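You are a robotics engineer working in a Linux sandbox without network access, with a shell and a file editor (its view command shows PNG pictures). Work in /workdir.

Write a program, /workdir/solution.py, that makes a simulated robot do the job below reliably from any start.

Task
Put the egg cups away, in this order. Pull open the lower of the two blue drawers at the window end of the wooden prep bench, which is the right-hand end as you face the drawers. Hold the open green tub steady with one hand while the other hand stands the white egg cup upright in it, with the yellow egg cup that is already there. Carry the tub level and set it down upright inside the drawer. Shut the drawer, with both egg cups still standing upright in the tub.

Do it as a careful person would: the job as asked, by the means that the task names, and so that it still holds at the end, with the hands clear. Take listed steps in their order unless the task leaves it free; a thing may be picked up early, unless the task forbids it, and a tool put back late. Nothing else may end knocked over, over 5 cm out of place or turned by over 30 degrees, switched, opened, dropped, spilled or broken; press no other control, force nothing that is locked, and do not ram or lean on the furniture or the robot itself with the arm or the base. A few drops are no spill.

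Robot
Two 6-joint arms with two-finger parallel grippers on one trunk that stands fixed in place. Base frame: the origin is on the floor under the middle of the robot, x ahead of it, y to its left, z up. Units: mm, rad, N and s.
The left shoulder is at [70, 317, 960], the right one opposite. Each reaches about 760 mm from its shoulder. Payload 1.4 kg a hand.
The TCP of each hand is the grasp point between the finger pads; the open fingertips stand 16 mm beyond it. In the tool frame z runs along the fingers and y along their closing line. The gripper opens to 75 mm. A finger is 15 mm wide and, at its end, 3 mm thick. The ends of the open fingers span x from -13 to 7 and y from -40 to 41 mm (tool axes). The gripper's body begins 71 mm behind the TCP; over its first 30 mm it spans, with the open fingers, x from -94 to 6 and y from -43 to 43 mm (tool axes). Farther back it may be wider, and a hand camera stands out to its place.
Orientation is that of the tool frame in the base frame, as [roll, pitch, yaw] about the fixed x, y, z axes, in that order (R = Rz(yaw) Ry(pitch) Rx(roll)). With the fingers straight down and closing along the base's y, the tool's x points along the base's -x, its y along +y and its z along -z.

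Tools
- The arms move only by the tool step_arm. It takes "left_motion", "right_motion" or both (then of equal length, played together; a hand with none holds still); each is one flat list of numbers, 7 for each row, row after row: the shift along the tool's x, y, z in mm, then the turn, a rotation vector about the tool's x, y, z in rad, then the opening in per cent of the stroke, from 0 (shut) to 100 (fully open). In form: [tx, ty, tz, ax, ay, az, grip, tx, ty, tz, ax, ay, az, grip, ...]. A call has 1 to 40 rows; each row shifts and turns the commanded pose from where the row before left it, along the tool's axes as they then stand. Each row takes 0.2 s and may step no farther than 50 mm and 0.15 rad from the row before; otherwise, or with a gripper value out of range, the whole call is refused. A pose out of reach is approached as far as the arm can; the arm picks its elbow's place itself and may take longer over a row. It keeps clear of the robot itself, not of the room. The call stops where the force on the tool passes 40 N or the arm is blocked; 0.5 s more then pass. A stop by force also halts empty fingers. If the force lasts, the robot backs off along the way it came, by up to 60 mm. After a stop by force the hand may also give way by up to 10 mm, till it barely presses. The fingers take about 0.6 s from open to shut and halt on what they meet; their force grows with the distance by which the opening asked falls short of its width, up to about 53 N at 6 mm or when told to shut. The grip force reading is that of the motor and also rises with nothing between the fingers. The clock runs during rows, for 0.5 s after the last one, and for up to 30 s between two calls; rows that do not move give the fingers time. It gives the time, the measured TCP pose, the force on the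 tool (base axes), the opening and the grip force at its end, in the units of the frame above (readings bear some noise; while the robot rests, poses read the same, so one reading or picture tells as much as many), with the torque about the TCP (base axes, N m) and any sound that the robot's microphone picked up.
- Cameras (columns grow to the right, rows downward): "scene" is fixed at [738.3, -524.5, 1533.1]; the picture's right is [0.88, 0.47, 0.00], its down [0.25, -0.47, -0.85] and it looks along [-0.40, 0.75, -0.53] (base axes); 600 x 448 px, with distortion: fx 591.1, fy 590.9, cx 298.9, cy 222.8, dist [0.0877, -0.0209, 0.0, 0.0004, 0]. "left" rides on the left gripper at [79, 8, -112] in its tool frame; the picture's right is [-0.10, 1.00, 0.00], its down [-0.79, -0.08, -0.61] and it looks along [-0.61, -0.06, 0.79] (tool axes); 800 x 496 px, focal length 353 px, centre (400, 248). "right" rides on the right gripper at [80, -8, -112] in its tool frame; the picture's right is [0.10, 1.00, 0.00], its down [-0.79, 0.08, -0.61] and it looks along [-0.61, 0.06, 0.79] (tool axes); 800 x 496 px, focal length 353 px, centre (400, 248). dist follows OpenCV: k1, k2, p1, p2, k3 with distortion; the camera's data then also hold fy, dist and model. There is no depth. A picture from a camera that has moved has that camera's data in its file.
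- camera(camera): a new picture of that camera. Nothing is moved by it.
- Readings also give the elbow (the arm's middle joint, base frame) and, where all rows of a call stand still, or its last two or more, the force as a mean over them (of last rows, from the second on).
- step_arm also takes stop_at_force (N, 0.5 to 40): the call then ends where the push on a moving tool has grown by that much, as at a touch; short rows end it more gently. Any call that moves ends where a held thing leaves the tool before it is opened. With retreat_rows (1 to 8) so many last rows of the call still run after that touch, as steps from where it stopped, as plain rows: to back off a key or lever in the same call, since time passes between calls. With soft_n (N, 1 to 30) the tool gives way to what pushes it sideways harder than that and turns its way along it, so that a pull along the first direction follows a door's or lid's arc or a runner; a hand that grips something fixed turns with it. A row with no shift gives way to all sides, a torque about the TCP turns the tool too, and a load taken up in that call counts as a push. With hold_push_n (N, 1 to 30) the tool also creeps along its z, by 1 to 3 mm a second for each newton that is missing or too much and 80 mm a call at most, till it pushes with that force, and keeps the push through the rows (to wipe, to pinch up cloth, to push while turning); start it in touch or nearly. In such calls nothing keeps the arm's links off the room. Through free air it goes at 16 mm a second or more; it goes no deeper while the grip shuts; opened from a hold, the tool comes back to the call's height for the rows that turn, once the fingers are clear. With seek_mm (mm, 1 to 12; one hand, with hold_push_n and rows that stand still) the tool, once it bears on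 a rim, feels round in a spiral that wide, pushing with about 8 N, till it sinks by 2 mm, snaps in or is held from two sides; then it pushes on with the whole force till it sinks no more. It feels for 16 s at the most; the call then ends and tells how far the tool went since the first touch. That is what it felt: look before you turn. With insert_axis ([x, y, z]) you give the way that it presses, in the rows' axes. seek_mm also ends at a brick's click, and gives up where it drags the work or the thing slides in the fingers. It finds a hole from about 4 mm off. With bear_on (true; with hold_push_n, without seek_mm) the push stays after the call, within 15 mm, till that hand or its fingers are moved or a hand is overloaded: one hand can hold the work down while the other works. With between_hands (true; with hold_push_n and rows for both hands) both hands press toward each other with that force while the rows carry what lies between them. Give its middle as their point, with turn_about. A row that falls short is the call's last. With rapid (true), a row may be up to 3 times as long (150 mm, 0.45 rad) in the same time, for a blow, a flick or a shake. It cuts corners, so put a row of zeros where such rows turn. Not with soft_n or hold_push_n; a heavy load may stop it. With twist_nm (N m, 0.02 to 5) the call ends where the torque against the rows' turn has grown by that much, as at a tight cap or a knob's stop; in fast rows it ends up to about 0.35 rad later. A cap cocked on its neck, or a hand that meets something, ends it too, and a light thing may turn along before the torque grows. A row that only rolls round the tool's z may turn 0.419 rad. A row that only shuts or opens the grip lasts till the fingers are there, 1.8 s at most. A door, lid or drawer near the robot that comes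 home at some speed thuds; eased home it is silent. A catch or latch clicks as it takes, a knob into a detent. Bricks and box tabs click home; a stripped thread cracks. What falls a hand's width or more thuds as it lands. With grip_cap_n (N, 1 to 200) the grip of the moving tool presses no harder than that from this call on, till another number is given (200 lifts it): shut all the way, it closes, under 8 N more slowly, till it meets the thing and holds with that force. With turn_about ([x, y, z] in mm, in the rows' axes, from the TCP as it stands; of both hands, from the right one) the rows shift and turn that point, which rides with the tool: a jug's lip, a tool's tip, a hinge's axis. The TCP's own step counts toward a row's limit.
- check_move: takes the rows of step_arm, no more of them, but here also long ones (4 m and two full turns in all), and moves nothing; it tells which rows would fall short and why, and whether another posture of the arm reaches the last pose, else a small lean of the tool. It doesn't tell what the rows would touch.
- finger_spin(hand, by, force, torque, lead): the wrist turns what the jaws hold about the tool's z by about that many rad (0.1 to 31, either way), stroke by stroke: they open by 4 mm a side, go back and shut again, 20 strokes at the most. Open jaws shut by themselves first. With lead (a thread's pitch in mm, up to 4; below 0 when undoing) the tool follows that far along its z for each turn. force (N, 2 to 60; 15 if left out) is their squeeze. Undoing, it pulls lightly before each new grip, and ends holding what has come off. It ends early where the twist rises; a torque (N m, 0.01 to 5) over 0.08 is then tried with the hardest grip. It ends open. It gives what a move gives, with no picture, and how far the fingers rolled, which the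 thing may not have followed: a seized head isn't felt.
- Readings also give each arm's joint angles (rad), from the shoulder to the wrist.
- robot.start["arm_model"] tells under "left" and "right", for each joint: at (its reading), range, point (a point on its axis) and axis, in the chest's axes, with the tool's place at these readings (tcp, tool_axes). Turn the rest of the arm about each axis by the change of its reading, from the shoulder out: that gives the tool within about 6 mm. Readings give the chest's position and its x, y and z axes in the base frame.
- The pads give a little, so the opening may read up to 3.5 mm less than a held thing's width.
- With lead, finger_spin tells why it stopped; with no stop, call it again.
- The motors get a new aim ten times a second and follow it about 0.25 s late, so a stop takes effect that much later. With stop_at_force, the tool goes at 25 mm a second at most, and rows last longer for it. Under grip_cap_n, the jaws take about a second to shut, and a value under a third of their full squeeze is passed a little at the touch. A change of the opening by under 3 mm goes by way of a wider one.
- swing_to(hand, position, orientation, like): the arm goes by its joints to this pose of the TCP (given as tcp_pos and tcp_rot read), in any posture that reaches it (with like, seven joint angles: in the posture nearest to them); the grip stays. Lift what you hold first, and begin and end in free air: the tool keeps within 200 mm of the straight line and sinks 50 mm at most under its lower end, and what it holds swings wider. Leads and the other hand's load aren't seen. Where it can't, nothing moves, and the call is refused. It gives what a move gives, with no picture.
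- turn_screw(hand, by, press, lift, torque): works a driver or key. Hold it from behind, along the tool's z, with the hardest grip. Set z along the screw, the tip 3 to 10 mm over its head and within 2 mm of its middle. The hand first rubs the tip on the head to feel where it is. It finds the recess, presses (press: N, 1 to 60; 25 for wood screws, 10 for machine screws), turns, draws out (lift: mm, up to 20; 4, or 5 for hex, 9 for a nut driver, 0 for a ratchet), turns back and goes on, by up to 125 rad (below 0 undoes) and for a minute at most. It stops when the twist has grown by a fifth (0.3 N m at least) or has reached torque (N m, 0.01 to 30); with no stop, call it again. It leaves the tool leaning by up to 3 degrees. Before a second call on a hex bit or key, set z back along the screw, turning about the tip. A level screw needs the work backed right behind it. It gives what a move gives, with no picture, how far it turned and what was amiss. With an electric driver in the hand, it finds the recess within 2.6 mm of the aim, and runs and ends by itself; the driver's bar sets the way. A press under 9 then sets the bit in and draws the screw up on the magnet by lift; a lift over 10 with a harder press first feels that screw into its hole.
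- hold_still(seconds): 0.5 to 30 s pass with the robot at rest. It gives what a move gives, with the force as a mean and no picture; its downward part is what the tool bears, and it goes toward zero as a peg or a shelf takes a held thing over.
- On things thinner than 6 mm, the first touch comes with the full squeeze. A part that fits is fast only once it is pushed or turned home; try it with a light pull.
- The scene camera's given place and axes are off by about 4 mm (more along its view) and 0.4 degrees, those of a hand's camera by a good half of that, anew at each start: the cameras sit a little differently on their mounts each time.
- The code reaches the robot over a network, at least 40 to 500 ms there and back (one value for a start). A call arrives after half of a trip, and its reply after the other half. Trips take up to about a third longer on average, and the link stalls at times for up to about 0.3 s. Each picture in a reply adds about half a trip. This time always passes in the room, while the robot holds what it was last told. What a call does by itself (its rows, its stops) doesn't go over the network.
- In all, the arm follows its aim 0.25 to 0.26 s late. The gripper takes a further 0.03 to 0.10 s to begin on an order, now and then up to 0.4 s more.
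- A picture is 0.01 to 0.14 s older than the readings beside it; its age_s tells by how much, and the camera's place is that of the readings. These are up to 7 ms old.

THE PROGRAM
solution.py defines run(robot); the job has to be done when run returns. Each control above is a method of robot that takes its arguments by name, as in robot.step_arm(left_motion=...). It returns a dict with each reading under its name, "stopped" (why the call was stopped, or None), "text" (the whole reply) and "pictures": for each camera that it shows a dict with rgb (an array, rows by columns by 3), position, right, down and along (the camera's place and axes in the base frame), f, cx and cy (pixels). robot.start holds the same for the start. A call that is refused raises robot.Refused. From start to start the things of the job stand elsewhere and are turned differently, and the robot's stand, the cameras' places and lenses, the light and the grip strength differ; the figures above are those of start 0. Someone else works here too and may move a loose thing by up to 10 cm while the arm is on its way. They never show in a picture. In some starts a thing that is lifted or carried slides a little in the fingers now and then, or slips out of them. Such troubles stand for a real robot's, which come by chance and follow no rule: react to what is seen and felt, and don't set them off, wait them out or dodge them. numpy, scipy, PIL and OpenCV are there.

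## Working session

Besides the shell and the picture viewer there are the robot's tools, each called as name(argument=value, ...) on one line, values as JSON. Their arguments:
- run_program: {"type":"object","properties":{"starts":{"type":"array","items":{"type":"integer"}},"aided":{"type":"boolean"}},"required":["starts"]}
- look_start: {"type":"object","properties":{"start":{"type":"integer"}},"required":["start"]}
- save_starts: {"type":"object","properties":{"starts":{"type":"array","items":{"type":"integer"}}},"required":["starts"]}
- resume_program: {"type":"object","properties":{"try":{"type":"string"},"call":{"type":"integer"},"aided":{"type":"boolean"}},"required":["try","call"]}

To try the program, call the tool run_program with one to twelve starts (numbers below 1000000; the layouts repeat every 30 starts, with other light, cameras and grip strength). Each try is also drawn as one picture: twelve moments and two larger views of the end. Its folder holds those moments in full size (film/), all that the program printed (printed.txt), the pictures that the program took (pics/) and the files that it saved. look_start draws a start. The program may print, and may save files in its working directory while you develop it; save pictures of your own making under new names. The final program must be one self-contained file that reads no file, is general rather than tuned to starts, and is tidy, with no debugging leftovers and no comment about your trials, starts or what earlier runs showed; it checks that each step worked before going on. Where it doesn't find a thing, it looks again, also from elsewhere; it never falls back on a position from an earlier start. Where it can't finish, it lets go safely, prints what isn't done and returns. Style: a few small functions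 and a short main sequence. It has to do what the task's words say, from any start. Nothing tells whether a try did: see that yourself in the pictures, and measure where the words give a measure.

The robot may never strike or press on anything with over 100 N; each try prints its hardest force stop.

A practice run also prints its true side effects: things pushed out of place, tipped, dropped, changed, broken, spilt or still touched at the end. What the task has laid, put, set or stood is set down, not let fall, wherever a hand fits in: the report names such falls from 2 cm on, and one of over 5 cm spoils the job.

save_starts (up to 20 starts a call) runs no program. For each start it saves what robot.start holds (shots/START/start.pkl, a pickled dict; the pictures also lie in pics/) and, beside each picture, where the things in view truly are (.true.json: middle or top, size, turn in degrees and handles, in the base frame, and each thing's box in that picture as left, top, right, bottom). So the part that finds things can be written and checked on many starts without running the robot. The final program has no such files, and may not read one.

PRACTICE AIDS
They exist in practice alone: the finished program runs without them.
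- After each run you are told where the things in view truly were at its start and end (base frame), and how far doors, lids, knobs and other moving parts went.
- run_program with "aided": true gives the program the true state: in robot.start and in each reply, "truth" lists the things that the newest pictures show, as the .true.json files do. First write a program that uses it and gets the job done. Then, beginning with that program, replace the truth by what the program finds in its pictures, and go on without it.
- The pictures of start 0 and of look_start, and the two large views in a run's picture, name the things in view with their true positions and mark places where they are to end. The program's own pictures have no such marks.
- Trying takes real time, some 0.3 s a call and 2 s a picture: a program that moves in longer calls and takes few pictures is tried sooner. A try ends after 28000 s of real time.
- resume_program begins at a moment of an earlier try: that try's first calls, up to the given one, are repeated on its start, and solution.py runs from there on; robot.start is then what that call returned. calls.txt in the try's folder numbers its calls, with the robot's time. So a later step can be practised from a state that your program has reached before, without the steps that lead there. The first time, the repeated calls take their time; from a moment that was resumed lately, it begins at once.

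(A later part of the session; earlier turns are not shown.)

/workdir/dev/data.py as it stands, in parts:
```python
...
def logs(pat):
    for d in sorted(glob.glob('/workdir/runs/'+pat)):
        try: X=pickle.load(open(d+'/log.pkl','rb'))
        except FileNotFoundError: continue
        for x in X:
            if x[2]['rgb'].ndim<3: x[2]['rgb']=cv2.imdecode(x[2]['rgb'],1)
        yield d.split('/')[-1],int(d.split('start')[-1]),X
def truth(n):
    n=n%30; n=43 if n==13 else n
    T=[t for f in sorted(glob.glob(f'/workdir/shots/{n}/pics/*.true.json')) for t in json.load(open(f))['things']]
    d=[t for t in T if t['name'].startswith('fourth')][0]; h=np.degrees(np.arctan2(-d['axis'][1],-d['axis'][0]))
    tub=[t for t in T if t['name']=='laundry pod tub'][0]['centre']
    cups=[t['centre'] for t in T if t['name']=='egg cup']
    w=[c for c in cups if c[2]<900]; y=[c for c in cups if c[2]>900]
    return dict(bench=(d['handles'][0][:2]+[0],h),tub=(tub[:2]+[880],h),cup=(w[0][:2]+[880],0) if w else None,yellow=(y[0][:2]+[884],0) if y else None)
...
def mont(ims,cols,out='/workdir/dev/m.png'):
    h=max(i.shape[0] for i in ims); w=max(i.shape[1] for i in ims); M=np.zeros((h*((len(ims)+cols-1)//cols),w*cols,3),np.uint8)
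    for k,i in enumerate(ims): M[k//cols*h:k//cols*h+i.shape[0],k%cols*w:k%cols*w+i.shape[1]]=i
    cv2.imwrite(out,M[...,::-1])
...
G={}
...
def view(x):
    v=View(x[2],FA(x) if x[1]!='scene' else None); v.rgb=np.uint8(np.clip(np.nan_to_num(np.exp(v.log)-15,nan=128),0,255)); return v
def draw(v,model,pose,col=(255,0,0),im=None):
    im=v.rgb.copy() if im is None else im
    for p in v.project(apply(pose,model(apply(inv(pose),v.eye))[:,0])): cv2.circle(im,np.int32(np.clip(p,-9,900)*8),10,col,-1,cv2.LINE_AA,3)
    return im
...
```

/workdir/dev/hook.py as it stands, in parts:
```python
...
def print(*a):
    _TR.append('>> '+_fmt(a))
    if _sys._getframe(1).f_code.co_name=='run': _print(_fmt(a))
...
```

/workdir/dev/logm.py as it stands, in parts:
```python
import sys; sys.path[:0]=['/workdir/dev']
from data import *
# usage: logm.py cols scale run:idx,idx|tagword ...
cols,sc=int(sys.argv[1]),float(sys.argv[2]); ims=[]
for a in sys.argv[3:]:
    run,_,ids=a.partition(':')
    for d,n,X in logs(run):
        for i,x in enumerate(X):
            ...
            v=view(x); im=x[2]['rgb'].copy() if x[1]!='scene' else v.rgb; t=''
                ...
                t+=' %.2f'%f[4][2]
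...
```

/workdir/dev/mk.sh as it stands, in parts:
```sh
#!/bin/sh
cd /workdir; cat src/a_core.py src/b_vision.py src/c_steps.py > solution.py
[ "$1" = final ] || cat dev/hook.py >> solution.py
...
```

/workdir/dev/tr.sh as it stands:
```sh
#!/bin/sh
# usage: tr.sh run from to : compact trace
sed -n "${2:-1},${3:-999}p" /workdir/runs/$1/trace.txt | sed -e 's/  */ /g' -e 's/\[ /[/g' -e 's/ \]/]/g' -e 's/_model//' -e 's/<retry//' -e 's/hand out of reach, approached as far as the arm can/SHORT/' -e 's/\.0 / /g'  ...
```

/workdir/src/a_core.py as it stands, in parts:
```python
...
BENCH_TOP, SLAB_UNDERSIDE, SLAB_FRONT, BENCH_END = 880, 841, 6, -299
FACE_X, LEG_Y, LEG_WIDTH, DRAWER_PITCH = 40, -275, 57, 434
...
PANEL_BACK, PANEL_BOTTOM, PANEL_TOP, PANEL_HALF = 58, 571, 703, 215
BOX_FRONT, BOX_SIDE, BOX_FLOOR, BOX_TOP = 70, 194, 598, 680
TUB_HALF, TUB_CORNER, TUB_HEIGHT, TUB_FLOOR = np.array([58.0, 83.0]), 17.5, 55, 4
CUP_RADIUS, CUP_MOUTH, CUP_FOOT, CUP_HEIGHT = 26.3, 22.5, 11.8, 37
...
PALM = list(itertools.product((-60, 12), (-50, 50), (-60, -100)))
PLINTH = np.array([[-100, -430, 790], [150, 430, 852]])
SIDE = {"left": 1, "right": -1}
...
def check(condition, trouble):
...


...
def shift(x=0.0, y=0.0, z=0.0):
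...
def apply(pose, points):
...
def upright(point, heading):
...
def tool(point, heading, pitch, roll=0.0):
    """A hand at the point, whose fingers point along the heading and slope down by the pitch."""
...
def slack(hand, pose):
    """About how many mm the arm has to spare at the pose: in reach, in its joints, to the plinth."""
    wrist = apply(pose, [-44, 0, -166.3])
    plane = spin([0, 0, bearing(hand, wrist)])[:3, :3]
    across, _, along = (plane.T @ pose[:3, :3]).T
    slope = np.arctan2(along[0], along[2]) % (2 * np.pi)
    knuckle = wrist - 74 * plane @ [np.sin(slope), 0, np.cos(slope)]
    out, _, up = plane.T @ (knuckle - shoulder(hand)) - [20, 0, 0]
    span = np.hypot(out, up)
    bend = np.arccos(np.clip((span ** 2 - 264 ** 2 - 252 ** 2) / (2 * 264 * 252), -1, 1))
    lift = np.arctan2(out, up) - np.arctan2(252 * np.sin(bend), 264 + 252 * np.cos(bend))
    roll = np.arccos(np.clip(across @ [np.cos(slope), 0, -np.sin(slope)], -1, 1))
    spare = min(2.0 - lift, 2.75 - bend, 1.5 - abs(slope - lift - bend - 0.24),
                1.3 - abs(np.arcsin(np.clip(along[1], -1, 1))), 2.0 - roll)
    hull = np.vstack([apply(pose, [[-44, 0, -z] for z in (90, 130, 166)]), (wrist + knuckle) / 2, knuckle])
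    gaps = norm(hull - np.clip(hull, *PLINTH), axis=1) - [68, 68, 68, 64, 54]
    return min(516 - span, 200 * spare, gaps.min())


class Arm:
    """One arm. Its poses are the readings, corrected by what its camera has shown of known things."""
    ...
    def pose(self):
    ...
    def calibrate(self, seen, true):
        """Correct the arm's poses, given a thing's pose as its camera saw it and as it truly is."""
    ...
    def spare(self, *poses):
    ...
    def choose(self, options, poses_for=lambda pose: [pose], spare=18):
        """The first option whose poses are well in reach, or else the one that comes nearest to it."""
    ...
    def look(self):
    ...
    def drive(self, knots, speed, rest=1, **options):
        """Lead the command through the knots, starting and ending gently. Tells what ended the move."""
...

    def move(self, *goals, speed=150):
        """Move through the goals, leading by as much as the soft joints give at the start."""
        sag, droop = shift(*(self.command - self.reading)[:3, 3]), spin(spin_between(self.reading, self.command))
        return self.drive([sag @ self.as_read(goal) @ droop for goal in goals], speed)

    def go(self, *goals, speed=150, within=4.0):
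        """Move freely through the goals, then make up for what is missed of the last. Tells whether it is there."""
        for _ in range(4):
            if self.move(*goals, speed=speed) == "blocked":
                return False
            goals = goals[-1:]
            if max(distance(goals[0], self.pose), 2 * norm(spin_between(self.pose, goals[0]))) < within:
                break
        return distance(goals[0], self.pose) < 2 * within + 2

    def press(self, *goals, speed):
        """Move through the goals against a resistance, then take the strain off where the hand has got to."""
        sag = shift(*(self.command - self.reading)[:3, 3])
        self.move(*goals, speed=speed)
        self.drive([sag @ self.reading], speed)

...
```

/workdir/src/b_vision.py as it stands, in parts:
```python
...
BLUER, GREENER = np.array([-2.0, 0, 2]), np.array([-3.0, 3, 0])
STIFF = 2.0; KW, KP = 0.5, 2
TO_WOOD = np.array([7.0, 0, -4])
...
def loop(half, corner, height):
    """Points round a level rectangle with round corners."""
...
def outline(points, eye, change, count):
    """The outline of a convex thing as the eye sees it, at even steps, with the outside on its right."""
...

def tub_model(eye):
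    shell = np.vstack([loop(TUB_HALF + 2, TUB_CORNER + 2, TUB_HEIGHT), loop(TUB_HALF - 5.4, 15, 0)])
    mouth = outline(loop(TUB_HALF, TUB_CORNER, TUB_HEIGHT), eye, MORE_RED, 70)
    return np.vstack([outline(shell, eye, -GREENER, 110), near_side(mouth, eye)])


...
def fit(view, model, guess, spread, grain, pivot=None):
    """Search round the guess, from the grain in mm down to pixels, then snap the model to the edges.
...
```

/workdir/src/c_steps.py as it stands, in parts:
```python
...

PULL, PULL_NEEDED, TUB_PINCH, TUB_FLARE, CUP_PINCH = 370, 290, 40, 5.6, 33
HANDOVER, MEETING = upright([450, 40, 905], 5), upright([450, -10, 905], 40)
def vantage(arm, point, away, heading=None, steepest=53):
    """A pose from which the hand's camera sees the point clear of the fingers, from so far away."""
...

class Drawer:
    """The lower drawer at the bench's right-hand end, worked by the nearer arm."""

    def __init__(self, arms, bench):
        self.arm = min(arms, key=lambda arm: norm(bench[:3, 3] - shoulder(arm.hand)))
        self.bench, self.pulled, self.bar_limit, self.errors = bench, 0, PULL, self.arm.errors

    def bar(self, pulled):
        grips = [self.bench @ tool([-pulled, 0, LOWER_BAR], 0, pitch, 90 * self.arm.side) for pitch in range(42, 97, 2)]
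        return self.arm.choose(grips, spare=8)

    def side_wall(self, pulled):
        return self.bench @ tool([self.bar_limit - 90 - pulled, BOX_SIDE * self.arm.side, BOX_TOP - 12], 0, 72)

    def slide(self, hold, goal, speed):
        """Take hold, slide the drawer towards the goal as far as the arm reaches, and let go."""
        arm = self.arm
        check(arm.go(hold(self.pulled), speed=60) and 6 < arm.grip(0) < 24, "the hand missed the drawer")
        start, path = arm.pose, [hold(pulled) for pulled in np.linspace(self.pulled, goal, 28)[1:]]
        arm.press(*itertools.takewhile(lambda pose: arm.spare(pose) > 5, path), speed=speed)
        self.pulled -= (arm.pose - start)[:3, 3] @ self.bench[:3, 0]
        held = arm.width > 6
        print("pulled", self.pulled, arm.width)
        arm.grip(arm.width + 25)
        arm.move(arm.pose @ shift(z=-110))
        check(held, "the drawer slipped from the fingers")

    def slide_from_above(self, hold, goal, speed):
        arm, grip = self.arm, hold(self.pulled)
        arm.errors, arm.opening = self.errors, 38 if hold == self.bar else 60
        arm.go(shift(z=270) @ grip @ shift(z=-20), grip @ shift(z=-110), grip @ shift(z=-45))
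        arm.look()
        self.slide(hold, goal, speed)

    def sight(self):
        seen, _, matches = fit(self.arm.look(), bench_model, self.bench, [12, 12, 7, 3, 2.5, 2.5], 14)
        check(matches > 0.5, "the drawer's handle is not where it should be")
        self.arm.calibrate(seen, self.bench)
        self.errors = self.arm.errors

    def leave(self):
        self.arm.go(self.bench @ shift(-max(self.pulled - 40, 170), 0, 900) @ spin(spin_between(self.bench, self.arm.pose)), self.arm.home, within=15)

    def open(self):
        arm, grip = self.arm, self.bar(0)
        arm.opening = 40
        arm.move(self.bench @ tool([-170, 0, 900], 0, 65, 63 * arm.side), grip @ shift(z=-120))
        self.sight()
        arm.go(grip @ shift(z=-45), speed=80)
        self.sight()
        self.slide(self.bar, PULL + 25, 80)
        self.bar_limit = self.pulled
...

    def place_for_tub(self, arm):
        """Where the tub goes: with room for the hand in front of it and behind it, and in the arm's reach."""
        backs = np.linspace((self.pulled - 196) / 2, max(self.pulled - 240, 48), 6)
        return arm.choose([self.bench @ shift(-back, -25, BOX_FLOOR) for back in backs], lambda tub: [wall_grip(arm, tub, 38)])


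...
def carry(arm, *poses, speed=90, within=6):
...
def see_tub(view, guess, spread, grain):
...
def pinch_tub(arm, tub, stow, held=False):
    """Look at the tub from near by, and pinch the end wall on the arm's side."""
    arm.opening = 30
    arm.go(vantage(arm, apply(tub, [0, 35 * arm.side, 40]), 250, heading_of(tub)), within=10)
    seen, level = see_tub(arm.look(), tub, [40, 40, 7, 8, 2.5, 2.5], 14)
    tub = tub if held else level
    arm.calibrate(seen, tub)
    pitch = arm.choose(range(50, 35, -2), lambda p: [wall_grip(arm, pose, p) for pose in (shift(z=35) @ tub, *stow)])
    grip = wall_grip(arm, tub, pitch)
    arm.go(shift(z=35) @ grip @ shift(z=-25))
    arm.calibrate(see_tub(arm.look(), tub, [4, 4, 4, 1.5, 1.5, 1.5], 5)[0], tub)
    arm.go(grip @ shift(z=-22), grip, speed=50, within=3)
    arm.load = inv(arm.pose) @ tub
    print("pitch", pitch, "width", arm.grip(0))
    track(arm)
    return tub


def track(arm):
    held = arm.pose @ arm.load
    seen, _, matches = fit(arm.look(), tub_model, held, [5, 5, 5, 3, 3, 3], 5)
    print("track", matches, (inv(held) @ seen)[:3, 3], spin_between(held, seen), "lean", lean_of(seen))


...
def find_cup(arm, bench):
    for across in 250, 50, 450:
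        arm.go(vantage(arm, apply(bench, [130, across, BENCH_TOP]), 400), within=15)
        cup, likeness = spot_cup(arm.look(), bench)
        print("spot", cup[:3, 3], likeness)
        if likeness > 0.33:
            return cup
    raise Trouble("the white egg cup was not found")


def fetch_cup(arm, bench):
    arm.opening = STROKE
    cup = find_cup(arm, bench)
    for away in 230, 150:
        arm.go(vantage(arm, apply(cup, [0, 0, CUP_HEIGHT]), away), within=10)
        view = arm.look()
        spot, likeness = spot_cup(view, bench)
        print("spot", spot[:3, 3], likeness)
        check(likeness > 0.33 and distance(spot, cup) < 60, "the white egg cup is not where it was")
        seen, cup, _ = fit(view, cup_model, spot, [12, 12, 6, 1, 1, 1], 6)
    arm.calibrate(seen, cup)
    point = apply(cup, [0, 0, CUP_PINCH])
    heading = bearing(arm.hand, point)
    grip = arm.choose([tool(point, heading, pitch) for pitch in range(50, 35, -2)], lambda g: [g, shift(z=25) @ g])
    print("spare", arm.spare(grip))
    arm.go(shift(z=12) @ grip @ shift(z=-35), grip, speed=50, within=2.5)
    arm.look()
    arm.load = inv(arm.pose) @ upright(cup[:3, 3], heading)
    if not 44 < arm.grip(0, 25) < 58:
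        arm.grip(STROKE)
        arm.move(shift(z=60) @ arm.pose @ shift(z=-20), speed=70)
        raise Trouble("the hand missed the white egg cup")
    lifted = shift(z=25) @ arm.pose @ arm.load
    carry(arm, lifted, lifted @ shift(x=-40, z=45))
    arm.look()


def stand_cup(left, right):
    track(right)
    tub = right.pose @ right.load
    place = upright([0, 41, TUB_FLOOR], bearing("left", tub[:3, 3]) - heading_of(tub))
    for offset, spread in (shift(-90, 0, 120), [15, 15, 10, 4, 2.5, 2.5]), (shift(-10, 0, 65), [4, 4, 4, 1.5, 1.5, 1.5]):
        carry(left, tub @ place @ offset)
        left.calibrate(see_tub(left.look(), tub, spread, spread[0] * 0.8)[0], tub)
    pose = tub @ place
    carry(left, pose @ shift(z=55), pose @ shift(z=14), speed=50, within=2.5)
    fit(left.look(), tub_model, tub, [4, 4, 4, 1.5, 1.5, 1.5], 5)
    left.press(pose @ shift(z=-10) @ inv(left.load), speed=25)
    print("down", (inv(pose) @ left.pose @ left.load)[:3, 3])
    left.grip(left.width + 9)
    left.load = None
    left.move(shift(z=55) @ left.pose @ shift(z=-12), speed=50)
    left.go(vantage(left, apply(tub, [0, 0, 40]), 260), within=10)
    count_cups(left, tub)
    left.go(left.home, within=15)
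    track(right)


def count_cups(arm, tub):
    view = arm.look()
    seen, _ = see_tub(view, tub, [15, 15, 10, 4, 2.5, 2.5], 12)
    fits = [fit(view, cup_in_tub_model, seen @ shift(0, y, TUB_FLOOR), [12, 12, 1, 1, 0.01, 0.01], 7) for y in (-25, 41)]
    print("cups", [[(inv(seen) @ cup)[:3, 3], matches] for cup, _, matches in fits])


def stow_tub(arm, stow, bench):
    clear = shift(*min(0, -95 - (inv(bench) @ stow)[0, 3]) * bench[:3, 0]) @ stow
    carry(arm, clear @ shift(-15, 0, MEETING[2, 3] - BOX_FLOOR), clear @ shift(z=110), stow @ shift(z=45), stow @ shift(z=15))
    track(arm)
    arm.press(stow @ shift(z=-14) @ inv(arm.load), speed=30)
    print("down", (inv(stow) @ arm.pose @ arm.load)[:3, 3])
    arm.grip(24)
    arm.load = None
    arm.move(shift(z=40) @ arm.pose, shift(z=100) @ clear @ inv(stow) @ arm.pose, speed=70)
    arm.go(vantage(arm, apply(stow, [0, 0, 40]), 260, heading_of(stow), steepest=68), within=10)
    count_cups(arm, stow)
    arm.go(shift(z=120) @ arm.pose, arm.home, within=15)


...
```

View /workdir/dev/m.png

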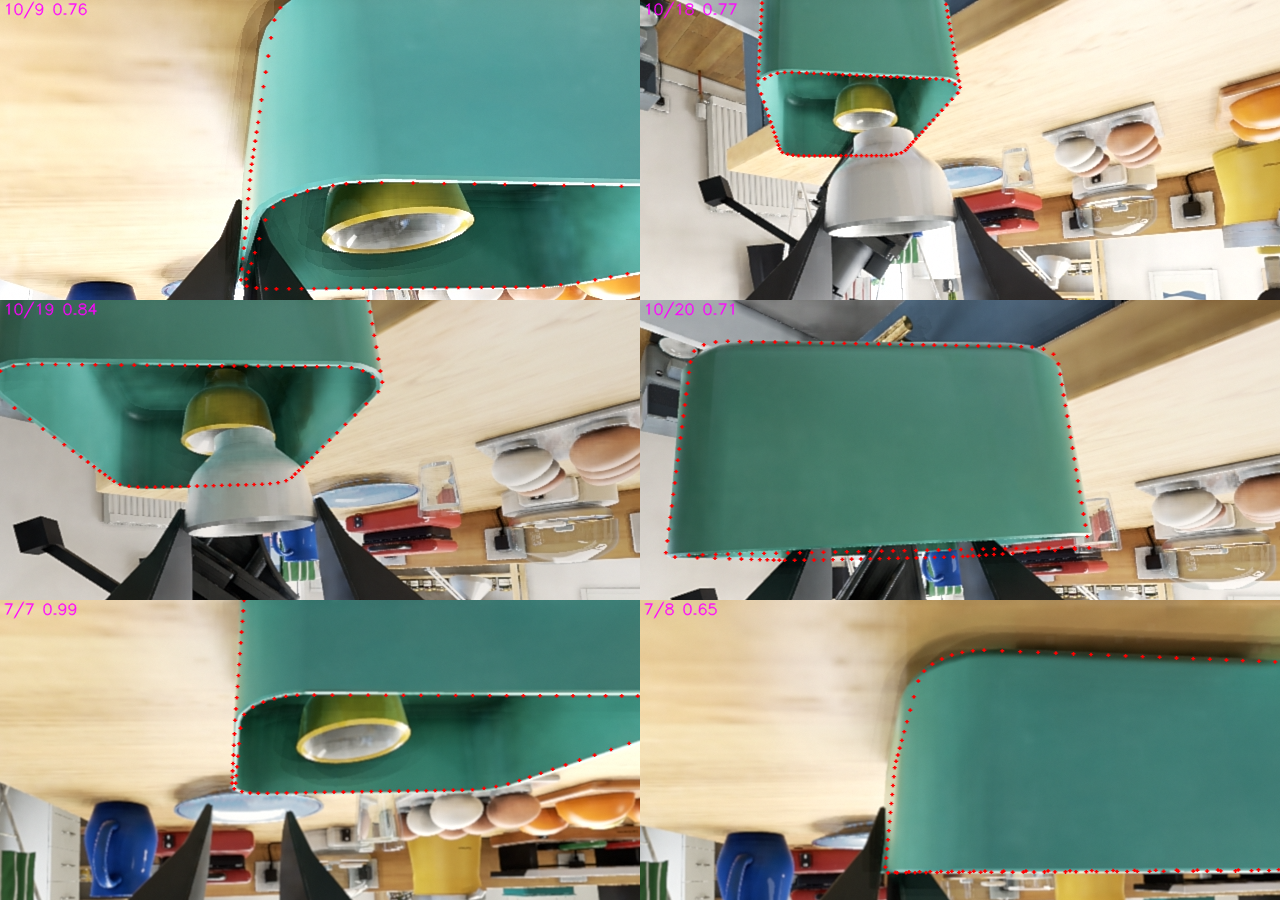

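```bash
cd /workdir && grep -h -o 'heard: .*' runs/010*/trace.txt; python - <<'E'
s=open('src/b_vision.py').read()
s=s.replace("shell = np.vstack([loop(TUB_HALF + 2, TUB_CORNER + 2, TUB_HEIGHT), loop(TUB_HALF - 5.4, 15, 0)])","shell = np.vstack([loop(TUB_HALF + 2, TUB_CORNER + 2, TUB_HEIGHT), loop(TUB_HALF - 3, 15, 2)])")
s=s.replace('''def tub_model''','''def panel_model(eye):
    corners = itertools.product((FACE_X, PANEL_BACK), (-PANEL_HALF, PANEL_HALF), (PANEL_BOTTOM, PANEL_TOP))
    return outline(np.array(list(corners), float), eye, -BLUER, 160)


def tub_model''')
s=s.replace('KW, KP = 0.5, 2','KW, KP = 0.4, 1.5')
open('src/b_vision.py','w').write(s)
s=open('src/a_core.py').read()
s=s.replace("17.5, 55, 4","18, 55, 4")
s=s.replace('''    hull = np.vstack([apply(pose, [[-44, 0, -z] for z in (90, 130, 166)]), (wrist + knuckle) / 2, knuckle])
    gaps = norm(hull - np.clip(hull, *PLINTH), axis=1) - [68, 68, 68, 64, 54]''','''    hull = np.vstack([apply(pose, [CAMERA] + [[-44, 0, -z] for z in (90, 130, 166)]), (wrist + knuckle) / 2, knuckle])
    gaps = norm(hull - np.clip(hull, *PLINTH), axis=1) - [36, 68, 68, 68, 64, 54]''')
s=s.replace('PLINTH = ','CAMERA = [79, 0, -112]\nPLINTH = ')
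s=s.replace('''    def move(self, *goals, speed=150):''','''    def move(self, *goals, speed=150, **options):''').replace("for goal in goals], speed)","for goal in goals], speed, **options)")
s=s.replace('''    def press(self, *goals, speed):''','''    def press(self, *goals, speed, until=None):''')
s=s.replace('''        self.move(*goals, speed=speed)
        self.drive([sag''','''        self.move(*goals, speed=speed)
        if until is not None:
            self.move(until, speed=25, stop_at_force=14)
        self.drive([sag''')
open('src/a_core.py','w').write(s)
s=open('src/c_steps.py').read()
i=s.index('    def side_wall'); j=s.index('    def place_for_tub')
s=s[:i]+'''    def side_wall(self, pulled):
        return self.bench @ tool([self.bar_limit - 75 - pulled, BOX_SIDE * self.arm.side, BOX_TOP - 12], 0, 72)

    def route(self, grip):
        """The way down to a grip: from the front while the drawer is nearly shut, else from above."""
        if self.pulled < 150:
            return self.bench @ tool([-170, 0, 900], 0, 65, 63 * self.arm.side), grip @ shift(z=-120)
        return shift(x=50, z=270) @ grip, shift(x=10, z=100) @ grip

    def sight(self):
        seen, _, matches = fit(self.arm.look(), bench_model, self.bench, [14, 14, 8, 3, 3, 3], 14)
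        check(matches > 0.5, "the drawer's handle is not where it should be")
        self.arm.calibrate(seen, self.bench)
        self.errors = self.arm.errors

    def slide(self, hold, goal, speed):
        """Take hold, slide the drawer towards the goal as far as the arm reaches, and let go."""
        arm, grip = self.arm, hold(self.pulled)
        arm.errors, arm.opening = self.errors, 38 if hold == self.bar else 56
        arm.move(*self.route(grip))
        if self.pulled < 150:
            self.sight()
            arm.go(grip @ shift(z=-45), speed=80)
            self.sight()
        else:
            fit(arm.look(), panel_model, self.bench @ shift(-self.pulled), [14, 8, 6, 2, 2, 2], 14)
            arm.go(shift(z=45) @ grip, speed=80)
        check(arm.go(grip, speed=60) and 6 < arm.grip(0) < 24, "the hand missed the drawer")
        start, path = arm.pose, [hold(pulled) for pulled in np.linspace(self.pulled, goal, 28)[1:]]
        arm.press(*itertools.takewhile(lambda pose: arm.spare(pose) > 5, path), speed=speed, until=None if goal else hold(-35))
        self.pulled -= (arm.pose - start)[:3, 3] @ self.bench[:3, 0]
        held = arm.width > 6
        print("pulled", self.pulled, arm.width)
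        arm.grip(arm.width + 25)
        high, near = self.route(arm.pose)
        arm.move(near)
        if not goal:
            self.sight()
        arm.move(high)
        check(held, "the drawer slipped from the fingers")

    def open(self):
        self.slide(self.bar, PULL + 25, 80)
        self.bar_limit = self.pulled
        if self.pulled < PULL_NEEDED:
            self.slide(self.side_wall, PULL - 10, 60)
        self.arm.go(self.arm.home, within=15)
        check(self.pulled > PULL_NEEDED - 15, "the drawer is not open far enough")

    def shut(self):
        if self.pulled > self.bar_limit + 20:
            self.slide(self.side_wall, self.bar_limit - 25, 50)
        self.slide(self.bar, 0, 55)
        self.arm.go(self.arm.home, within=15)

'''+s[j:]
s=s.replace("[40, 40, 7, 8, 2.5, 2.5], 14)","[40, 40, 8, 8, 3, 3], 16)").replace("see_tub(arm.look(), tub, [4, 4, 4, 1.5, 1.5, 1.5], 5)","see_tub(arm.look(), tub, [7, 7, 6, 2.5, 2, 2], 9)")
s=s.replace("fit(arm.look(), tub_model, held, [5, 5, 5, 3, 3, 3], 5)","fit(arm.look(), tub_model, held, [5, 5, 5, 3, 3, 3], 8, arm.pose[:3, 3])")
s=s.replace("(shift(-90, 0, 120), [15, 15, 10, 4, 2.5, 2.5]), (shift(-10, 0, 65), [4, 4, 4, 1.5, 1.5, 1.5])","(shift(-100, 0, 115), [18, 18, 12, 4, 3, 3]), (shift(0, 0, 58), [8, 8, 6, 2.5, 2, 2])").replace("spread[0] * 0.8","spread[0]")
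s=s.replace('''    carry(left, pose @ shift(z=55), pose @ shift(z=14), speed=50, within=2.5)
    fit(left.look(), tub_model, tub, [4, 4, 4, 1.5, 1.5, 1.5], 5)
    left.press(pose @ shift(z=-10) @ inv(left.load), speed=25)''','''    carry(left, pose @ shift(z=50), pose @ shift(z=10), speed=50, within=2.5)
    fit(left.look(), tub_model, tub, [7, 7, 6, 2.5, 2, 2], 9)
    left.press(pose @ shift(-2, 0, -5) @ inv(left.load), speed=25)''')
s=s.replace("check(likeness > 0.33 and distance","check(likeness > 0.25 and distance").replace("arm.press(stow @ shift(z=-14)","arm.press(stow @ shift(-4, 0, -10)")
s=s.replace("[15, 15, 10, 4, 2.5, 2.5], 12)","[18, 18, 12, 4, 3, 3], 14)")
open('src/c_steps.py','w').write(s)
E
sh dev/mk.sh
```

```text
heard: click stops so far: 1, the hardest at 40 N stopped in row 38 (right hand): the force on the tool passed its limit at 40 N (the readings are from after the stop); the commanded pose is now the measured one
heard: click
```

run_program(starts=[1,0,2,14], aided=true)

```text
start 1: the program ran to its end; ended at 216 s after 103 calls; force stops 0; side effects: none; picture: runs/011_start1/film.png
truly, at the start (base frame, mm): fourth lower bench drawer from the left middle [712.0, -151.0, 619.0], slid to 0.0 (shut 0.0, open 405.0); egg cup middle [534.0, 141.0, 898.0], turned -120.0 degrees; laundry pod tub middle [570.0, -130.0, 907.0], turned 90.0 degrees; egg cup middle [585.0, -155.0, 902.0], turned 90.0 degrees; third upper bench drawer from the left middle [713.0, 283.0, 754.0], slid to 0.0 (shut 0.0, open 405.0); fourth upper bench drawer from the left middle [713.0, -151.0, 754.0], slid to 0.0 (shut 0.0, open 405.0); third lower bench drawer from the left middle [712.0, 283.0, 619.0], slid to -0.0 (shut 0.0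, open 405.0); orange half middle [842.0, 258.0, 911.0], turned 90.0 degrees; orange half middle [842.0, 355.0, 911.0], turned 90.0 degrees; egg middle [805.0, 117.0, 913.0], turned -84.0 degrees
truly, at the end (base frame, mm): fourth lower bench drawer from the left middle [712.0, -151.0, 619.0], slid to 0.0 (shut 0.0, open 405.0); egg cup middle [761.0, -125.0, 620.0], turned 177.0 degrees; laundry pod tub middle [759.0, -165.0, 625.0], turned 89.0 degrees
truly, parts that move: fourth lower bench drawer from the left slides from 0 (shut) to 405 (open) mm: 0 at the start, 0 to 331.1 on the way, 0 at the end; third upper bench drawer from the left slides from 0 (shut) to 405 (open) mm: 0 at the start, 0 to 0 on the way, 0 at the end; fourth upper bench drawer from the left slides from 0 (shut) to 405 (open) mm: 0 at the start, 0 to 0 on the way, 0 at the end; third lower bench drawer from the left slides from 0 (shut) to 405 (open) mm: -0 at the start, -0 to -0 on the way, -0 at the end

start 0: the program ran to its end; ended at 250 s after 104 calls; force stops 0; side effects: none; picture: runs/011_start0/film.png
truly, at the start (base frame, mm): fourth lower bench drawer from the left middle [646.0, 503.0, 619.0], slid to 0.0 (shut 0.0, open 405.0); egg cup middle [516.0, 639.0, 898.0], turned 95.0 degrees; laundry pod tub middle [530.0, 417.0, 907.0], turned 135.0 degrees; pod tub top [530.0, 417.0, 884.0], turned 135.0 degrees; third upper bench drawer from the left middle [339.0, 810.0, 754.0], slid to 0.0 (shut 0.0, open 405.0); egg cup middle [559.0, 410.0, 902.0], turned 135.0 degrees; third lower bench drawer from the left middle [339.0, 810.0, 619.0], slid to -0.0 (shut 0.0, open 405.0); egg middle [522.0, 758.0, 913.0], turned -39.0 degrees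; egg middle [571.0, 708.0, 913.0], turned -37.0 degrees
truly, at the end (base frame, mm): fourth lower bench drawer from the left middle [646.0, 503.0, 619.0], slid to -0.0 (shut 0.0, open 405.0)
truly, parts that move: fourth lower bench drawer from the left slides from 0 (shut) to 405 (open) mm: 0 at the start, 0 to 343.8 on the way, -0 at the end; third upper bench drawer from the left slides from 0 (shut) to 405 (open) mm: 0 at the start, 0 to 0 on the way, 0 at the end; third lower bench drawer from the left slides from 0 (shut) to 405 (open) mm: -0 at the start, -0 to -0 on the way, -0 at the end; fourth upper bench drawer from the left slides from 0 (shut) to 405 (open) mm: 0 at the start, 0 to 0 on the way, 0 at the end

start 2: the program ran to its end; ended at 207 s after 84 calls; force stops 0; side effects: none; picture: runs/011_start2/film.png
truly, at the start (base frame, mm): fourth lower bench drawer from the left middle [762.0, -101.0, 619.0], slid to 0.0 (shut 0.0, open 405.0); egg cup middle [638.0, 166.0, 898.0], turned -106.0 degrees; laundry pod tub middle [620.0, -80.0, 907.0], turned 90.0 degrees; pod tub top [620.0, -80.0, 884.0], turned 90.0 degrees; egg cup middle [635.0, -105.0, 902.0], turned 90.0 degrees; third upper bench drawer from the left middle [763.0, 333.0, 754.0], slid to 0.0 (shut 0.0, open 405.0); fourth upper bench drawer from the left middle [763.0, -101.0, 754.0], slid to 0.0 (shut 0.0, open 405.0)
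truly, at the end (base frame, mm): fourth lower bench drawer from the left middle [762.0, -101.0, 619.0], slid to 0.2 (shut 0.0, open 405.0); egg cup middle [811.0, -75.0, 620.0], turned -172.0 degrees; laundry pod tub middle [809.0, -113.0, 625.0], turned 91.0 degrees
truly, parts that move: fourth lower bench drawer from the left slides from 0 (shut) to 405 (open) mm: 0 at the start, 0 to 288.3 on the way, 0.2 at the end; third upper bench drawer from the left slides from 0 (shut) to 405 (open) mm: 0 at the start, 0 to 0 on the way, 0 at the end; fourth upper bench drawer from the left slides from 0 (shut) to 405 (open) mm: 0 at the start, 0 to 0 on the way, -0 at the end

start 14: the program ran to its end; ended at 75 s after 59 calls; force stops 0; side effects: none; picture: runs/011_start14/film.png
truly, at the start (base frame, mm): fourth lower bench drawer from the left middle [575.0, 503.0, 619.0], slid to 0.0 (shut 0.0, open 405.0); egg cup middle [477.0, 556.0, 898.0], turned -39.0 degrees; laundry pod tub middle [460.0, 417.0, 907.0], turned 135.0 degrees; pod tub top [460.0, 417.0, 884.0], turned 135.0 degrees; third upper bench drawer from the left middle [268.0, 810.0, 754.0], slid to 0.0 (shut 0.0, open 405.0); egg cup middle [488.0, 410.0, 902.0], turned 135.0 degrees; egg middle [451.0, 758.0, 913.0], turned -39.0 degrees; egg middle [500.0, 708.0, 913.0], turned -37.0 degrees; third lower bench drawer from the left middle [268.0, 810.0, 619.0], slid to -0.0 (shut 0.0, open 405.0); orange half middle [378.0, 884.0, 911.0], turned 135.0 degrees; egg middle [490.0, 797.0, 913.0], turned -30.0 degrees; egg tray middle [516.0, 771.0, 888.0], turned 135.0 degrees; water measure middle [569.0, 648.0, 918.0], turned 135.0 degrees; egg middle [539.0,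 748.0, 913.0], turned -41.0 degrees; orange half middle [309.0, 952.0, 911.0], turned 135.0 degrees; fourth upper bench drawer from the left middle [575.0, 503.0, 754.0], slid to 0.0 (shut 0.0, open 405.0)
truly, at the end (base frame, mm): fourth lower bench drawer from the left middle [360.0, 287.0, 619.0], slid to 304.5 (shut 0.0, open 405.0); egg cup middle [477.0, 556.0, 898.0], turned -39.0 degrees; laundry pod tub middle [460.0, 417.0, 907.0], turned 135.0 degrees; pod tub top [460.0, 417.0, 884.0], turned 135.0 degrees; fourth lower bench drawer from the left top [399.0, 327.0, 598.0], turned -45.0 degrees
truly, parts that move: fourth lower bench drawer from the left slides from 0 (shut) to 405 (open) mm: 0 at the start, 0 to 307.5 on the way, 304.5 at the end; third upper bench drawer from the left slides from 0 (shut) to 405 (open) mm: 0 at the start, 0 to 0 on the way, 0 at the end; third lower bench drawer from the left slides from 0 (shut) to 405 (open) mm: -0 at the start, -0 to -0 on the way, -0 at the end; fourth upper bench drawer from the left slides from 0 (shut) to 405 (open) mm: 0 at the start, 0 to 0 on the way, 0 at the end
Not done: the tub is not where it should be
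```

```bash
cd /workdir && dev/tr.sh 011_start14 15 24 260; echo; dev/tr.sh 011_start0 22 | grep -E '>>|fit|pic|SHORT|leant|heard|stop' | sed -e 's/ seen [^]]*\]//' | cut -c1-140
```

```text
 #11 32.1 l press<slide<open [203 121 634] w 11.1 
 #12 34.2 l press<slide<open [204 122 634] w 11.1 
>> pulled 312.99 11.10
 #13 35.9 l grip<slide<open [203 118 634] w 36.8 
 #14 37.2 l slide<open [202 122 650] w 36.8 left SHORT: row 3 (row 3: the arm would meet the robot's body; short by 16 mm and 0 rad)
 #15 38 l slide<open [202 122 650] w 36.8 left SHORT: row 1 (row 1: the arm would meet the robot's body; short by 8 mm and 0 rad)
 #16 38.9 l go<open [202 122 650] w 36.8 left SHORT: row 1 (row 1: the arm would meet the robot's body; short by 10 mm and 0.017 rad)
 #17 39.7 l go<open [202 122 650] w 36.8 left SHORT: row 1 (row 1: the arm would meet the robot's body; short by 10 mm and 0.017 rad)
 #18 40.6 l go<open [202 122 650] w 36.8 left SHORT: row 1 (row 1: the arm would meet the robot's body; short by 9 mm and 0.017 rad)
 #19 41.5 l go<open [202 122 650] w 36.8 left SHORT: row 1 (row 1: the arm would meet the robot's body; short by 10 mm and 0.017 rad)

 #17 [pic 4 scene] egg[516, 639, 898] t0 y95 lau[530, 417, 907] t0 y135 egg[559, 410, 902] t0 y135.0
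 fit tub q 0.96 head 44.8 lean 0.4 d [-44.2 15.5 -4.8]
 #19 [pic 5 left] egg[516, 639, 898] t0 y95 lau[530, 417, 907] t0 y135 egg[559, 410, 902] t0 y135.0
 fit tub q 0.96 head 43.6 lean 2.6 d [2.2 -17.4 0.5]
 #22 [pic 6 left] egg[516, 639, 898] t0 y95 lau[530, 417, 907] t0 y135 egg[559, 410, 902] t0 y135.0
 fit tub q 0.97 head 43.1 lean 0.5 d [-3.6 0.5 3.8]
>> pitch 50 width 2.20
 #26 [pic 7 left] egg[516, 639, 898] t0 y95 lau[532, 415, 909] t1 y135 egg[560, 408, 904] t1 y135.0
 fit tub q 0.85 head 43.6 lean 0.5 d [3.9 -3.4 2.5]
>> track 0.85 [0.5 -5.2 2.5] [-0.7 0.4 0.4] lean 0.49
 #29 [pic 8 left] egg[516, 639, 898] t0 y95 lau[532, 417, 933] t1 y135 egg[560, 410, 929] t1 y135.0
 fit tub q 0.86 head 44.1 lean 0.6 d [3.1 -3.1 2.7]
>> track 0.86 [0.1 -4.4 2.7] [-0.8 0.2 0.2] lean 0.64
 #32 [pic 9 left] egg[516, 639, 898] t0 y95 lau[461, 45, 933] t0 y96 egg[478, 22, 928] t0 y96.0
 fit tub q 0.88 head 4.6 lean 1.4 d [-0.1 -0.7 3.1]
>> track 0.88 [-0.2 -0.7 3.1] [-1.2 0.5 -0.1] lean 1.40
 #33 81.3 r go<pinch_tub<fetch_tub [387 -2 1052] w 29.9 right SHORT: row 15 (row 15: the arm would meet the other arm; short by 7 mm and 0 r
 #34 [pic 10 right] egg[516, 639, 898] t0 y95 lau[461, 45, 933] t0 y96 egg[478, 22, 928] t0 y96.0
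 fit tub q 0.90 head 6.9 lean 4.6 d [-3.3 28.6 4.3]
 #37 [pic 11 right] egg[516, 639, 898] t0 y95 lau[461, 45, 934] t0 y96 egg[479, 22, 929] t0 y96.0
 fit tub q 0.85 head 6.1 lean 0.3 d [1.7 -2.8 9.7]
>> pitch 36 width 2.60
 #42 [pic 12 right] egg[516, 639, 898] t0 y95 lau[461, 41, 934] t0 y96 egg[478, 18, 928] t0 y97.0
 fit tub q 0.68 head 1.4 lean 0.4 d [-0.7 2.9 2.2]
>> track 0.68 [-0.5 2.9 2.3] [0.6 -0.3 -2.7] lean 0.37
 #47 [pic 13 right] egg[516, 639, 898] t0 y95 lau[456, -9, 938] t6 y134 egg[483, -16, 930] t6 y134.0
 fit tub q 0.63 head 39.4 lean 2.4 d [-4. 2.2 2.6]
>> track 0.63 [-1.7 4.3 2.5] [1.5 0.6 -0.7] lean 2.42
 #49 [pic 14 left] egg[516, 639, 898] t0 y95 lau[456, -9, 938] t6 y134 egg[484, -16, 930] t6 y134.0
>> spot [492.8 634.9 880.] 0.25
 #51 [pic 15 left] egg[516, 639, 898] t0 y95 lau[457, -9, 938] t6 y134 egg[484, -16, 930] t6 y134.0
>> spot [507.6 632.6 880.] 0.37
 #53 [pic 16 left] egg[516, 639, 898] t0 y95 lau[457, -9, 938] t6 y134 egg[484, -16, 930] t6 y134.0
>> spot [503.4 636.9 880.] 0.62
 fit cup q 0.69 head -0 lean 1.1 d [10.2 13.2 -10.4]
 #55 [pic 17 left] egg[516, 639, 898] t0 y95 lau[457, -9, 938] t6 y134 egg[484, -16, 930] t6 y134.0
>> spot [501.4 643.3 880.] 0.38
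 fit cup q 0.69 head -0 lean 1.4 d [4.6 3.3 1.9]
>> spare 67.91
 #58 [pic 18 left] egg[516, 639, 898] t0 y95 lau[457, -9, 938] t6 y134 egg[485, -16, 930] t6 y134.0
 #62 [pic 19 left] egg[483, 614, 967] t0 y95 lau[457, -9, 938] t6 y134 egg[485, -16, 930] t6 y134.0
 #63 [pic 20 right] egg[483, 614, 967] t0 y95 lau[457, -9, 938] t6 y134 egg[485, -16, 930] t6 y134.0
 fit tub q 0.59 head 39 lean 2 d [-2.8 2.5 3.4]
>> track 0.59 [-0.6 3.8 3.4] [1.3 0.2 -1.1] lean 1.99
 #65 [pic 21 left] egg[352, 94, 1041] t1 y19 lau[458, -9, 938] t6 y134 egg[485, -16, 930] t6 y134.0
 fit tub q 0.81 head 42.9 lean 7.4 d [-7.6 -4.3 4.6]
 #67 [pic 22 left] egg[431, 11, 1007] t8 y22 lau[458, -9, 938] t6 y134 egg[485, -16, 930] t6 y134.0
 fit tub q 0.84 head 39.7 lean 1.8 d [0.6 7.8 -10.5]
 #70 [pic 23 left] egg[430, 18, 945] t9 y21 lau[458, -9, 938] t6 y134 egg[485, -17, 930] t6 y134.0
 fit tub q 0.83 head 41.3 lean 1.1 d [-1.6 4.9 1.2]
>> down [0. 0.3 5.8]
 #76 [pic 24 left] egg[430, 19, 936] t6 y21 lau[458, -10, 937] t6 y134 egg[486, -17, 929] t6 y134.0
 fit tub q 0.92 head 39.8 lean 2.1 d [1. -7.6 2.]
 fit cup_in_tub q 0.93 head 39.8 lean 2.1 d [11. 10.5 0.4]
 fit cup_in_tub q 0.97 head 39.8 lean 2.1 d [-0.2 -0.1 0.6]
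>> cups [15.1 -24. 5.] 0.93 [-0.2 41.1 4.6] 0.97
 #78 [pic 25 right] egg[430, 19, 935] t6 y21 lau[458, -10, 937] t6 y134 egg[486, -17, 929] t6 y134.0
 fit tub q 0.62 head 39.4 lean 1.8 d [-2.3 1.1 2.5]
>> track 0.62 [-1.1 2.3 2.5] [1.2 0.1 -0.7] lean 1.79
 #81 [pic 26 right] egg[420, 274, 638] t4 y26 lau[450, 247, 640] t4 y139 egg[479, 243, 633] t4 y139.0
 fit tub q 0.62 head 42.7 lean 1.4 d [-4.7 1.5 1.]
>> track 0.62 [-2.3 4.4 1.] [0.3 1. -2.3] lean 1.39
>> down [5.8 -1.7 2.6]
 #87 [pic 27 right] egg[422, 275, 620] t0 y25 lau[451, 248, 625] t0 y137 egg[479, 243, 620] t0 y137.0
 fit tub q 0.98 head 44.9 lean 3 d [-0.3 -9.3 4.1]
 fit cup_in_tub q 0.97 head 45 lean 3 d [10.3 10.2 0.6]
 fit cup_in_tub q 0.99 head 45 lean 3 d [-0.2 -1.7 0.6]
>> cups [14.5 -25. 4.1] 0.97 [-1.3 39.9 4.6] 0.99
 #91 [pic 28 left] egg[422, 275, 620] t0 y25 lau[451, 248, 625] t0 y137 egg[479, 243, 620] t0 y137.0
 fit panel q 0.59 head 43.8 lean 0.8 d [1.7 -12.3 1.6]
 #98 235 l press<slide<shut [488 343 643] w 11.9 stopped in row 7 (left hand): the force on the tool changed by as much as was asked; the co
>> pulled 3.96 11.90
 #102 [pic 29 left] egg[664, 518, 620] t0 y25 lau[693, 491, 625] t0 y137 egg[722, 485, 620] t0 y137.0
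 fit bench q 0.88 head 44.3 lean 0.7 d [-2.8 -9.7 -1.2]
```

```bash
cd /workdir && python dev/logm.py 4 0.42 '011_start0:10,11,14,15,16,17,28' '011_start1:slide' | head; grep -h -E 'fit panel|pulled' runs/011_start[12]/trace.txt | cut -c1-120
```

```text
>> pulled 246.95 11.20
   fit panel_model q 0.00 seen [ 235.7 -144.1    0. ] head -2.2 lean 0.0 d [0. 0. 0.]
>> pulled 337.47 12.30
   fit panel_model q 0.00 seen [ 145.3 -140.6    0. ] head -2.2 lean 0.0 d [0. 0. 0.]
>> pulled 245.25 12.10
   fit panel_model q 0.73 seen [ 231.  -160.4   -2. ] head -1.4 lean 1.1 d [ -6.4 -16.2  -2. ]
>> pulled -2.81 11.00
>> pulled 296.90 11.00
   fit panel_model q 0.91 seen [ 260.3 -100.3   -0. ] head -0.0 lean 0.4 d [ 3.2  3.3 -0. ]
>> pulled -4.30 10.40
```

View /workdir/dev/m.png

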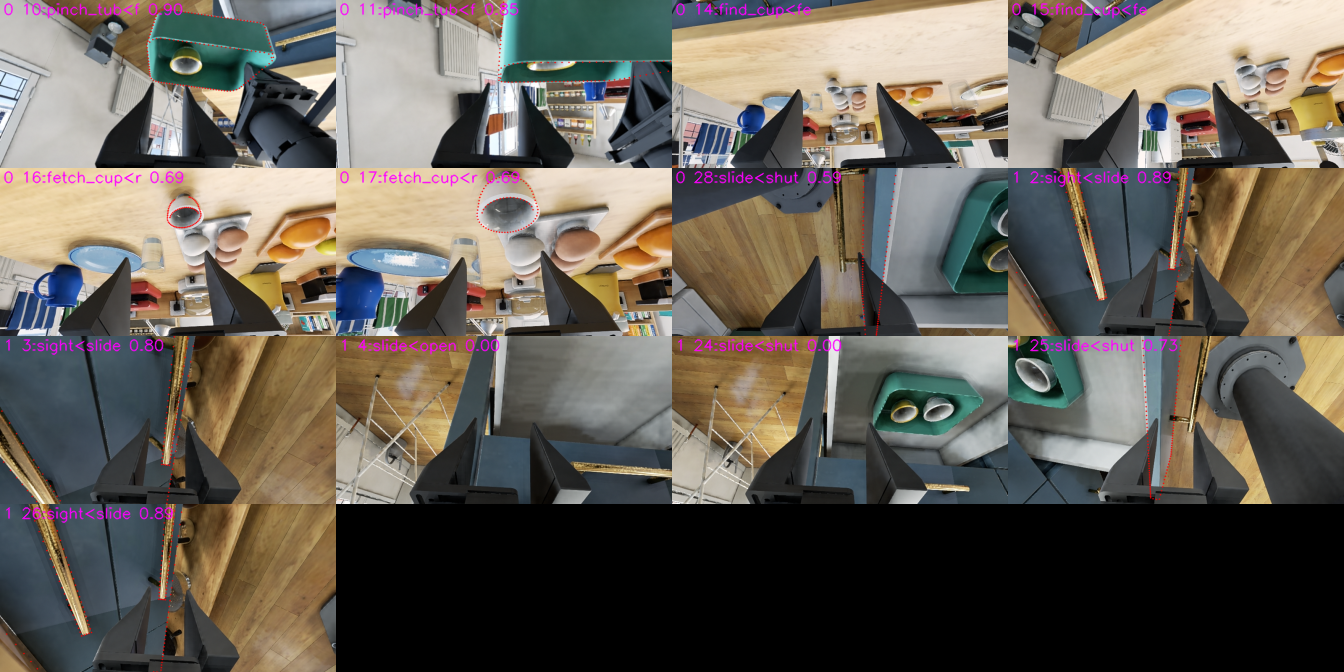

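```bash
cd /workdir && cat >> dev/data.py <<'E'
def steps():
    exec(open('/workdir/src/c_steps.py').read(),G); globals().update({k:v for k,v in G.items() if k[0]!='_'})
    class R: start={h+k:v for h in('left','right') for k,v in(('_tcp_pos',[0,0,0]),('_tcp_rot',[0,0,0]),('_gripper_width',75))}
    return Arm(R,'left'),Arm(R,'right')
def pitch_of(p): return np.degrees(np.arcsin(-p[2,2]))
E
python - <<'E'
import sys; sys.path[:0]=['/workdir/dev']
from data import *
L,R=steps()
for n in(1,17,2,8,29,0,5,11,14):
    B=upright(*truth(n)['bench'])
    print(n,[[round(pitch_of(G['vantage'](L,apply(B,[140,v,917]),a))) for a in(300,330,360)] for v in(250,80,420)])
ims=[]
for pat,i,D in(('010_start7',4,333),('010_start10',5,336)):
  for d,n,X in logs(pat):
    v=view(X[i]); B=upright(*truth(n)['bench']); s,_,q=fit(v,panel_model,B@shift(-220),[90,10,6,2,2.5,2.5],25); print(q,(inv(B)@s)[:3,3],D)
    ims.append(draw(v,panel_model,s)[:380:2,::2].copy())
mont(ims,2)
E
```

```text
1 [[55, 58, 58], [49, 49, 52], [58, 58, 58]]
17 [[58, 58, 58], [52, 55, 55], [58, 58, 58]]
2 [[52, 55, 55], [46, 49, 49], [55, 55, 55]]
8 [[49, 49, 52], [43, 46, 46], [49, 49, 52]]
29 [[46, 46, 49], [37, 40, 43], [49, 49, 52]]
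0 [[58, 58, 58], [58, 58, 58], [58, 58, 58]]
5 [[58, 58, 58], [58, 58, 58], [58, 58, 58]]
11 [[58, 58, 58], [58, 58, 58], [58, 58, 58]]
14 [[58, 58, 58], [58, 58, 58], [58, 58, 58]]
0.6867469879518072 [-335.8  -23.3   -5.8] 333
0.8292682926829268 [143.3   2.6  22.7] 336
```

View /workdir/dev/m.png

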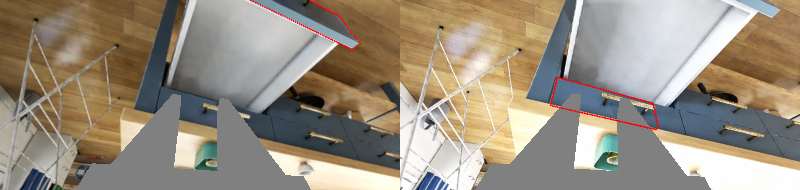

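```bash
cd /workdir && python - <<'E'
s=open('src/c_steps.py').read()
s=s.replace('''        return self.arm.choose(grips, spare=8)
''','''        return self.arm.choose(grips, with_rise, spare=8)
''')
s=s.replace('''        return self.bench @ tool([self.bar_limit - 75 - pulled, BOX_SIDE * self.arm.side, BOX_TOP - 12], 0, 72)''','''        return self.bench @ tool([self.bar_limit - 75 - pulled, -BOX_SIDE, BOX_TOP - 12], 0, 72)''')
s=s.replace("lambda pose: arm.spare(pose) > 5, path","lambda pose: arm.spare(*with_rise(pose)) > 3, path")
s=s.replace('''class Drawer:''','''def with_rise(grip):
    return [shift(x=0.15 * rise, z=rise) @ grip for rise in (0, 50, 100)]


class Drawer:''').replace("shift(x=10, z=100) @ grip","with_rise(grip)[-1]")
s=s.replace("vantage(arm, apply(bench, [130, across, BENCH_TOP]), 400)","vantage(arm, apply(bench, [150, across, BENCH_TOP + CUP_HEIGHT]), 350)").replace("in 250, 50, 450","in 240, 80, 420")
s=s.replace("370, 290, 40, 5.6, 33","370, 290, 40, 4.5, 32")
open('src/c_steps.py','w').write(s)
E
cat > dev/z12.py <<'E'
import sys; sys.path[:0]=['/workdir/dev']
from data import *
L,Rr=steps(); wr=G['with_rise']
for n in(1,9,17,2,4,10,7,8,29,0,5,11,13,14):
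    B=upright(*truth(n)['bench']); d=G['Drawer']((L,Rr),B); p=0
    while p<395 and d.arm.spare(*wr(d.bar(p+5)))>3: p+=5
    pe=pitch_of(d.bar(p)); p-=28
    d.pulled=d.bar_limit=p; o=[]
    if p<300: o=[round(d.arm.spare(*wr(d.side_wall(q)),d.route(d.side_wall(q))[0])) for q in range(p-20,371,30)]; d.pulled=335
    s=d.place_for_tub(Rr); print(n,d.arm.hand,p,round(pe),round(d.arm.spare(d.route(d.bar(p))[0])),o,(inv(B)@s)[:3,3],[round(Rr.spare(G['wall_grip'](Rr,s,k))) for k in(36,40,45,50)])
E
python dev/z12.py
```

```text
1 right 257 84 99 [79, 105, 88, 59, 29] [-69.5 -25.  598. ] [7, 37, 74, 98]
9 right 257 84 93 [81, 107, 88, 59, 29] [-69.5 -25.  598. ] [21, 49, 82, 100]
17 right 257 84 83 [78, 104, 88, 59, 29] [-69.5 -25.  598. ] [45, 70, 86, 103]
2 right 307 84 93 [] [-55.5 -25.  598. ] [70, 98, 132, 163]
4 right 307 84 83 [] [-55.5 -25.  598. ] [87, 113, 146, 165]
10 right 307 84 99 [] [-55.5 -25.  598. ] [61, 89, 124, 159]
7 right 357 84 93 [] [-80.5 -25.  598. ] [89, 115, 149, 179]
8 right 357 84 83 [] [-80.5 -25.  598. ] [104, 130, 162, 166]
29 right 357 84 99 [] [-80.5 -25.  598. ] [81, 108, 143, 177]
0 left 337 84 85 [] [-97. -25. 598.] [17, 8, -5, -20]
5 left 287 84 85 [-61, -50, -40, -32] [-69.5 -25.  598. ] [38, 29, 16, 1]
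11 left 367 88 64 [] [-102.1  -25.   598. ] [23, 14, 1, -14]
13 left 287 84 97 [-43, -28, -21, -27] [-95. -25. 598.] [9, 0, -13, -28]
14 left 237 84 97 [-20, -25, -8, 9, 16, 18] [-69.5 -25.  598. ] [33, 25, 12, -3]
```

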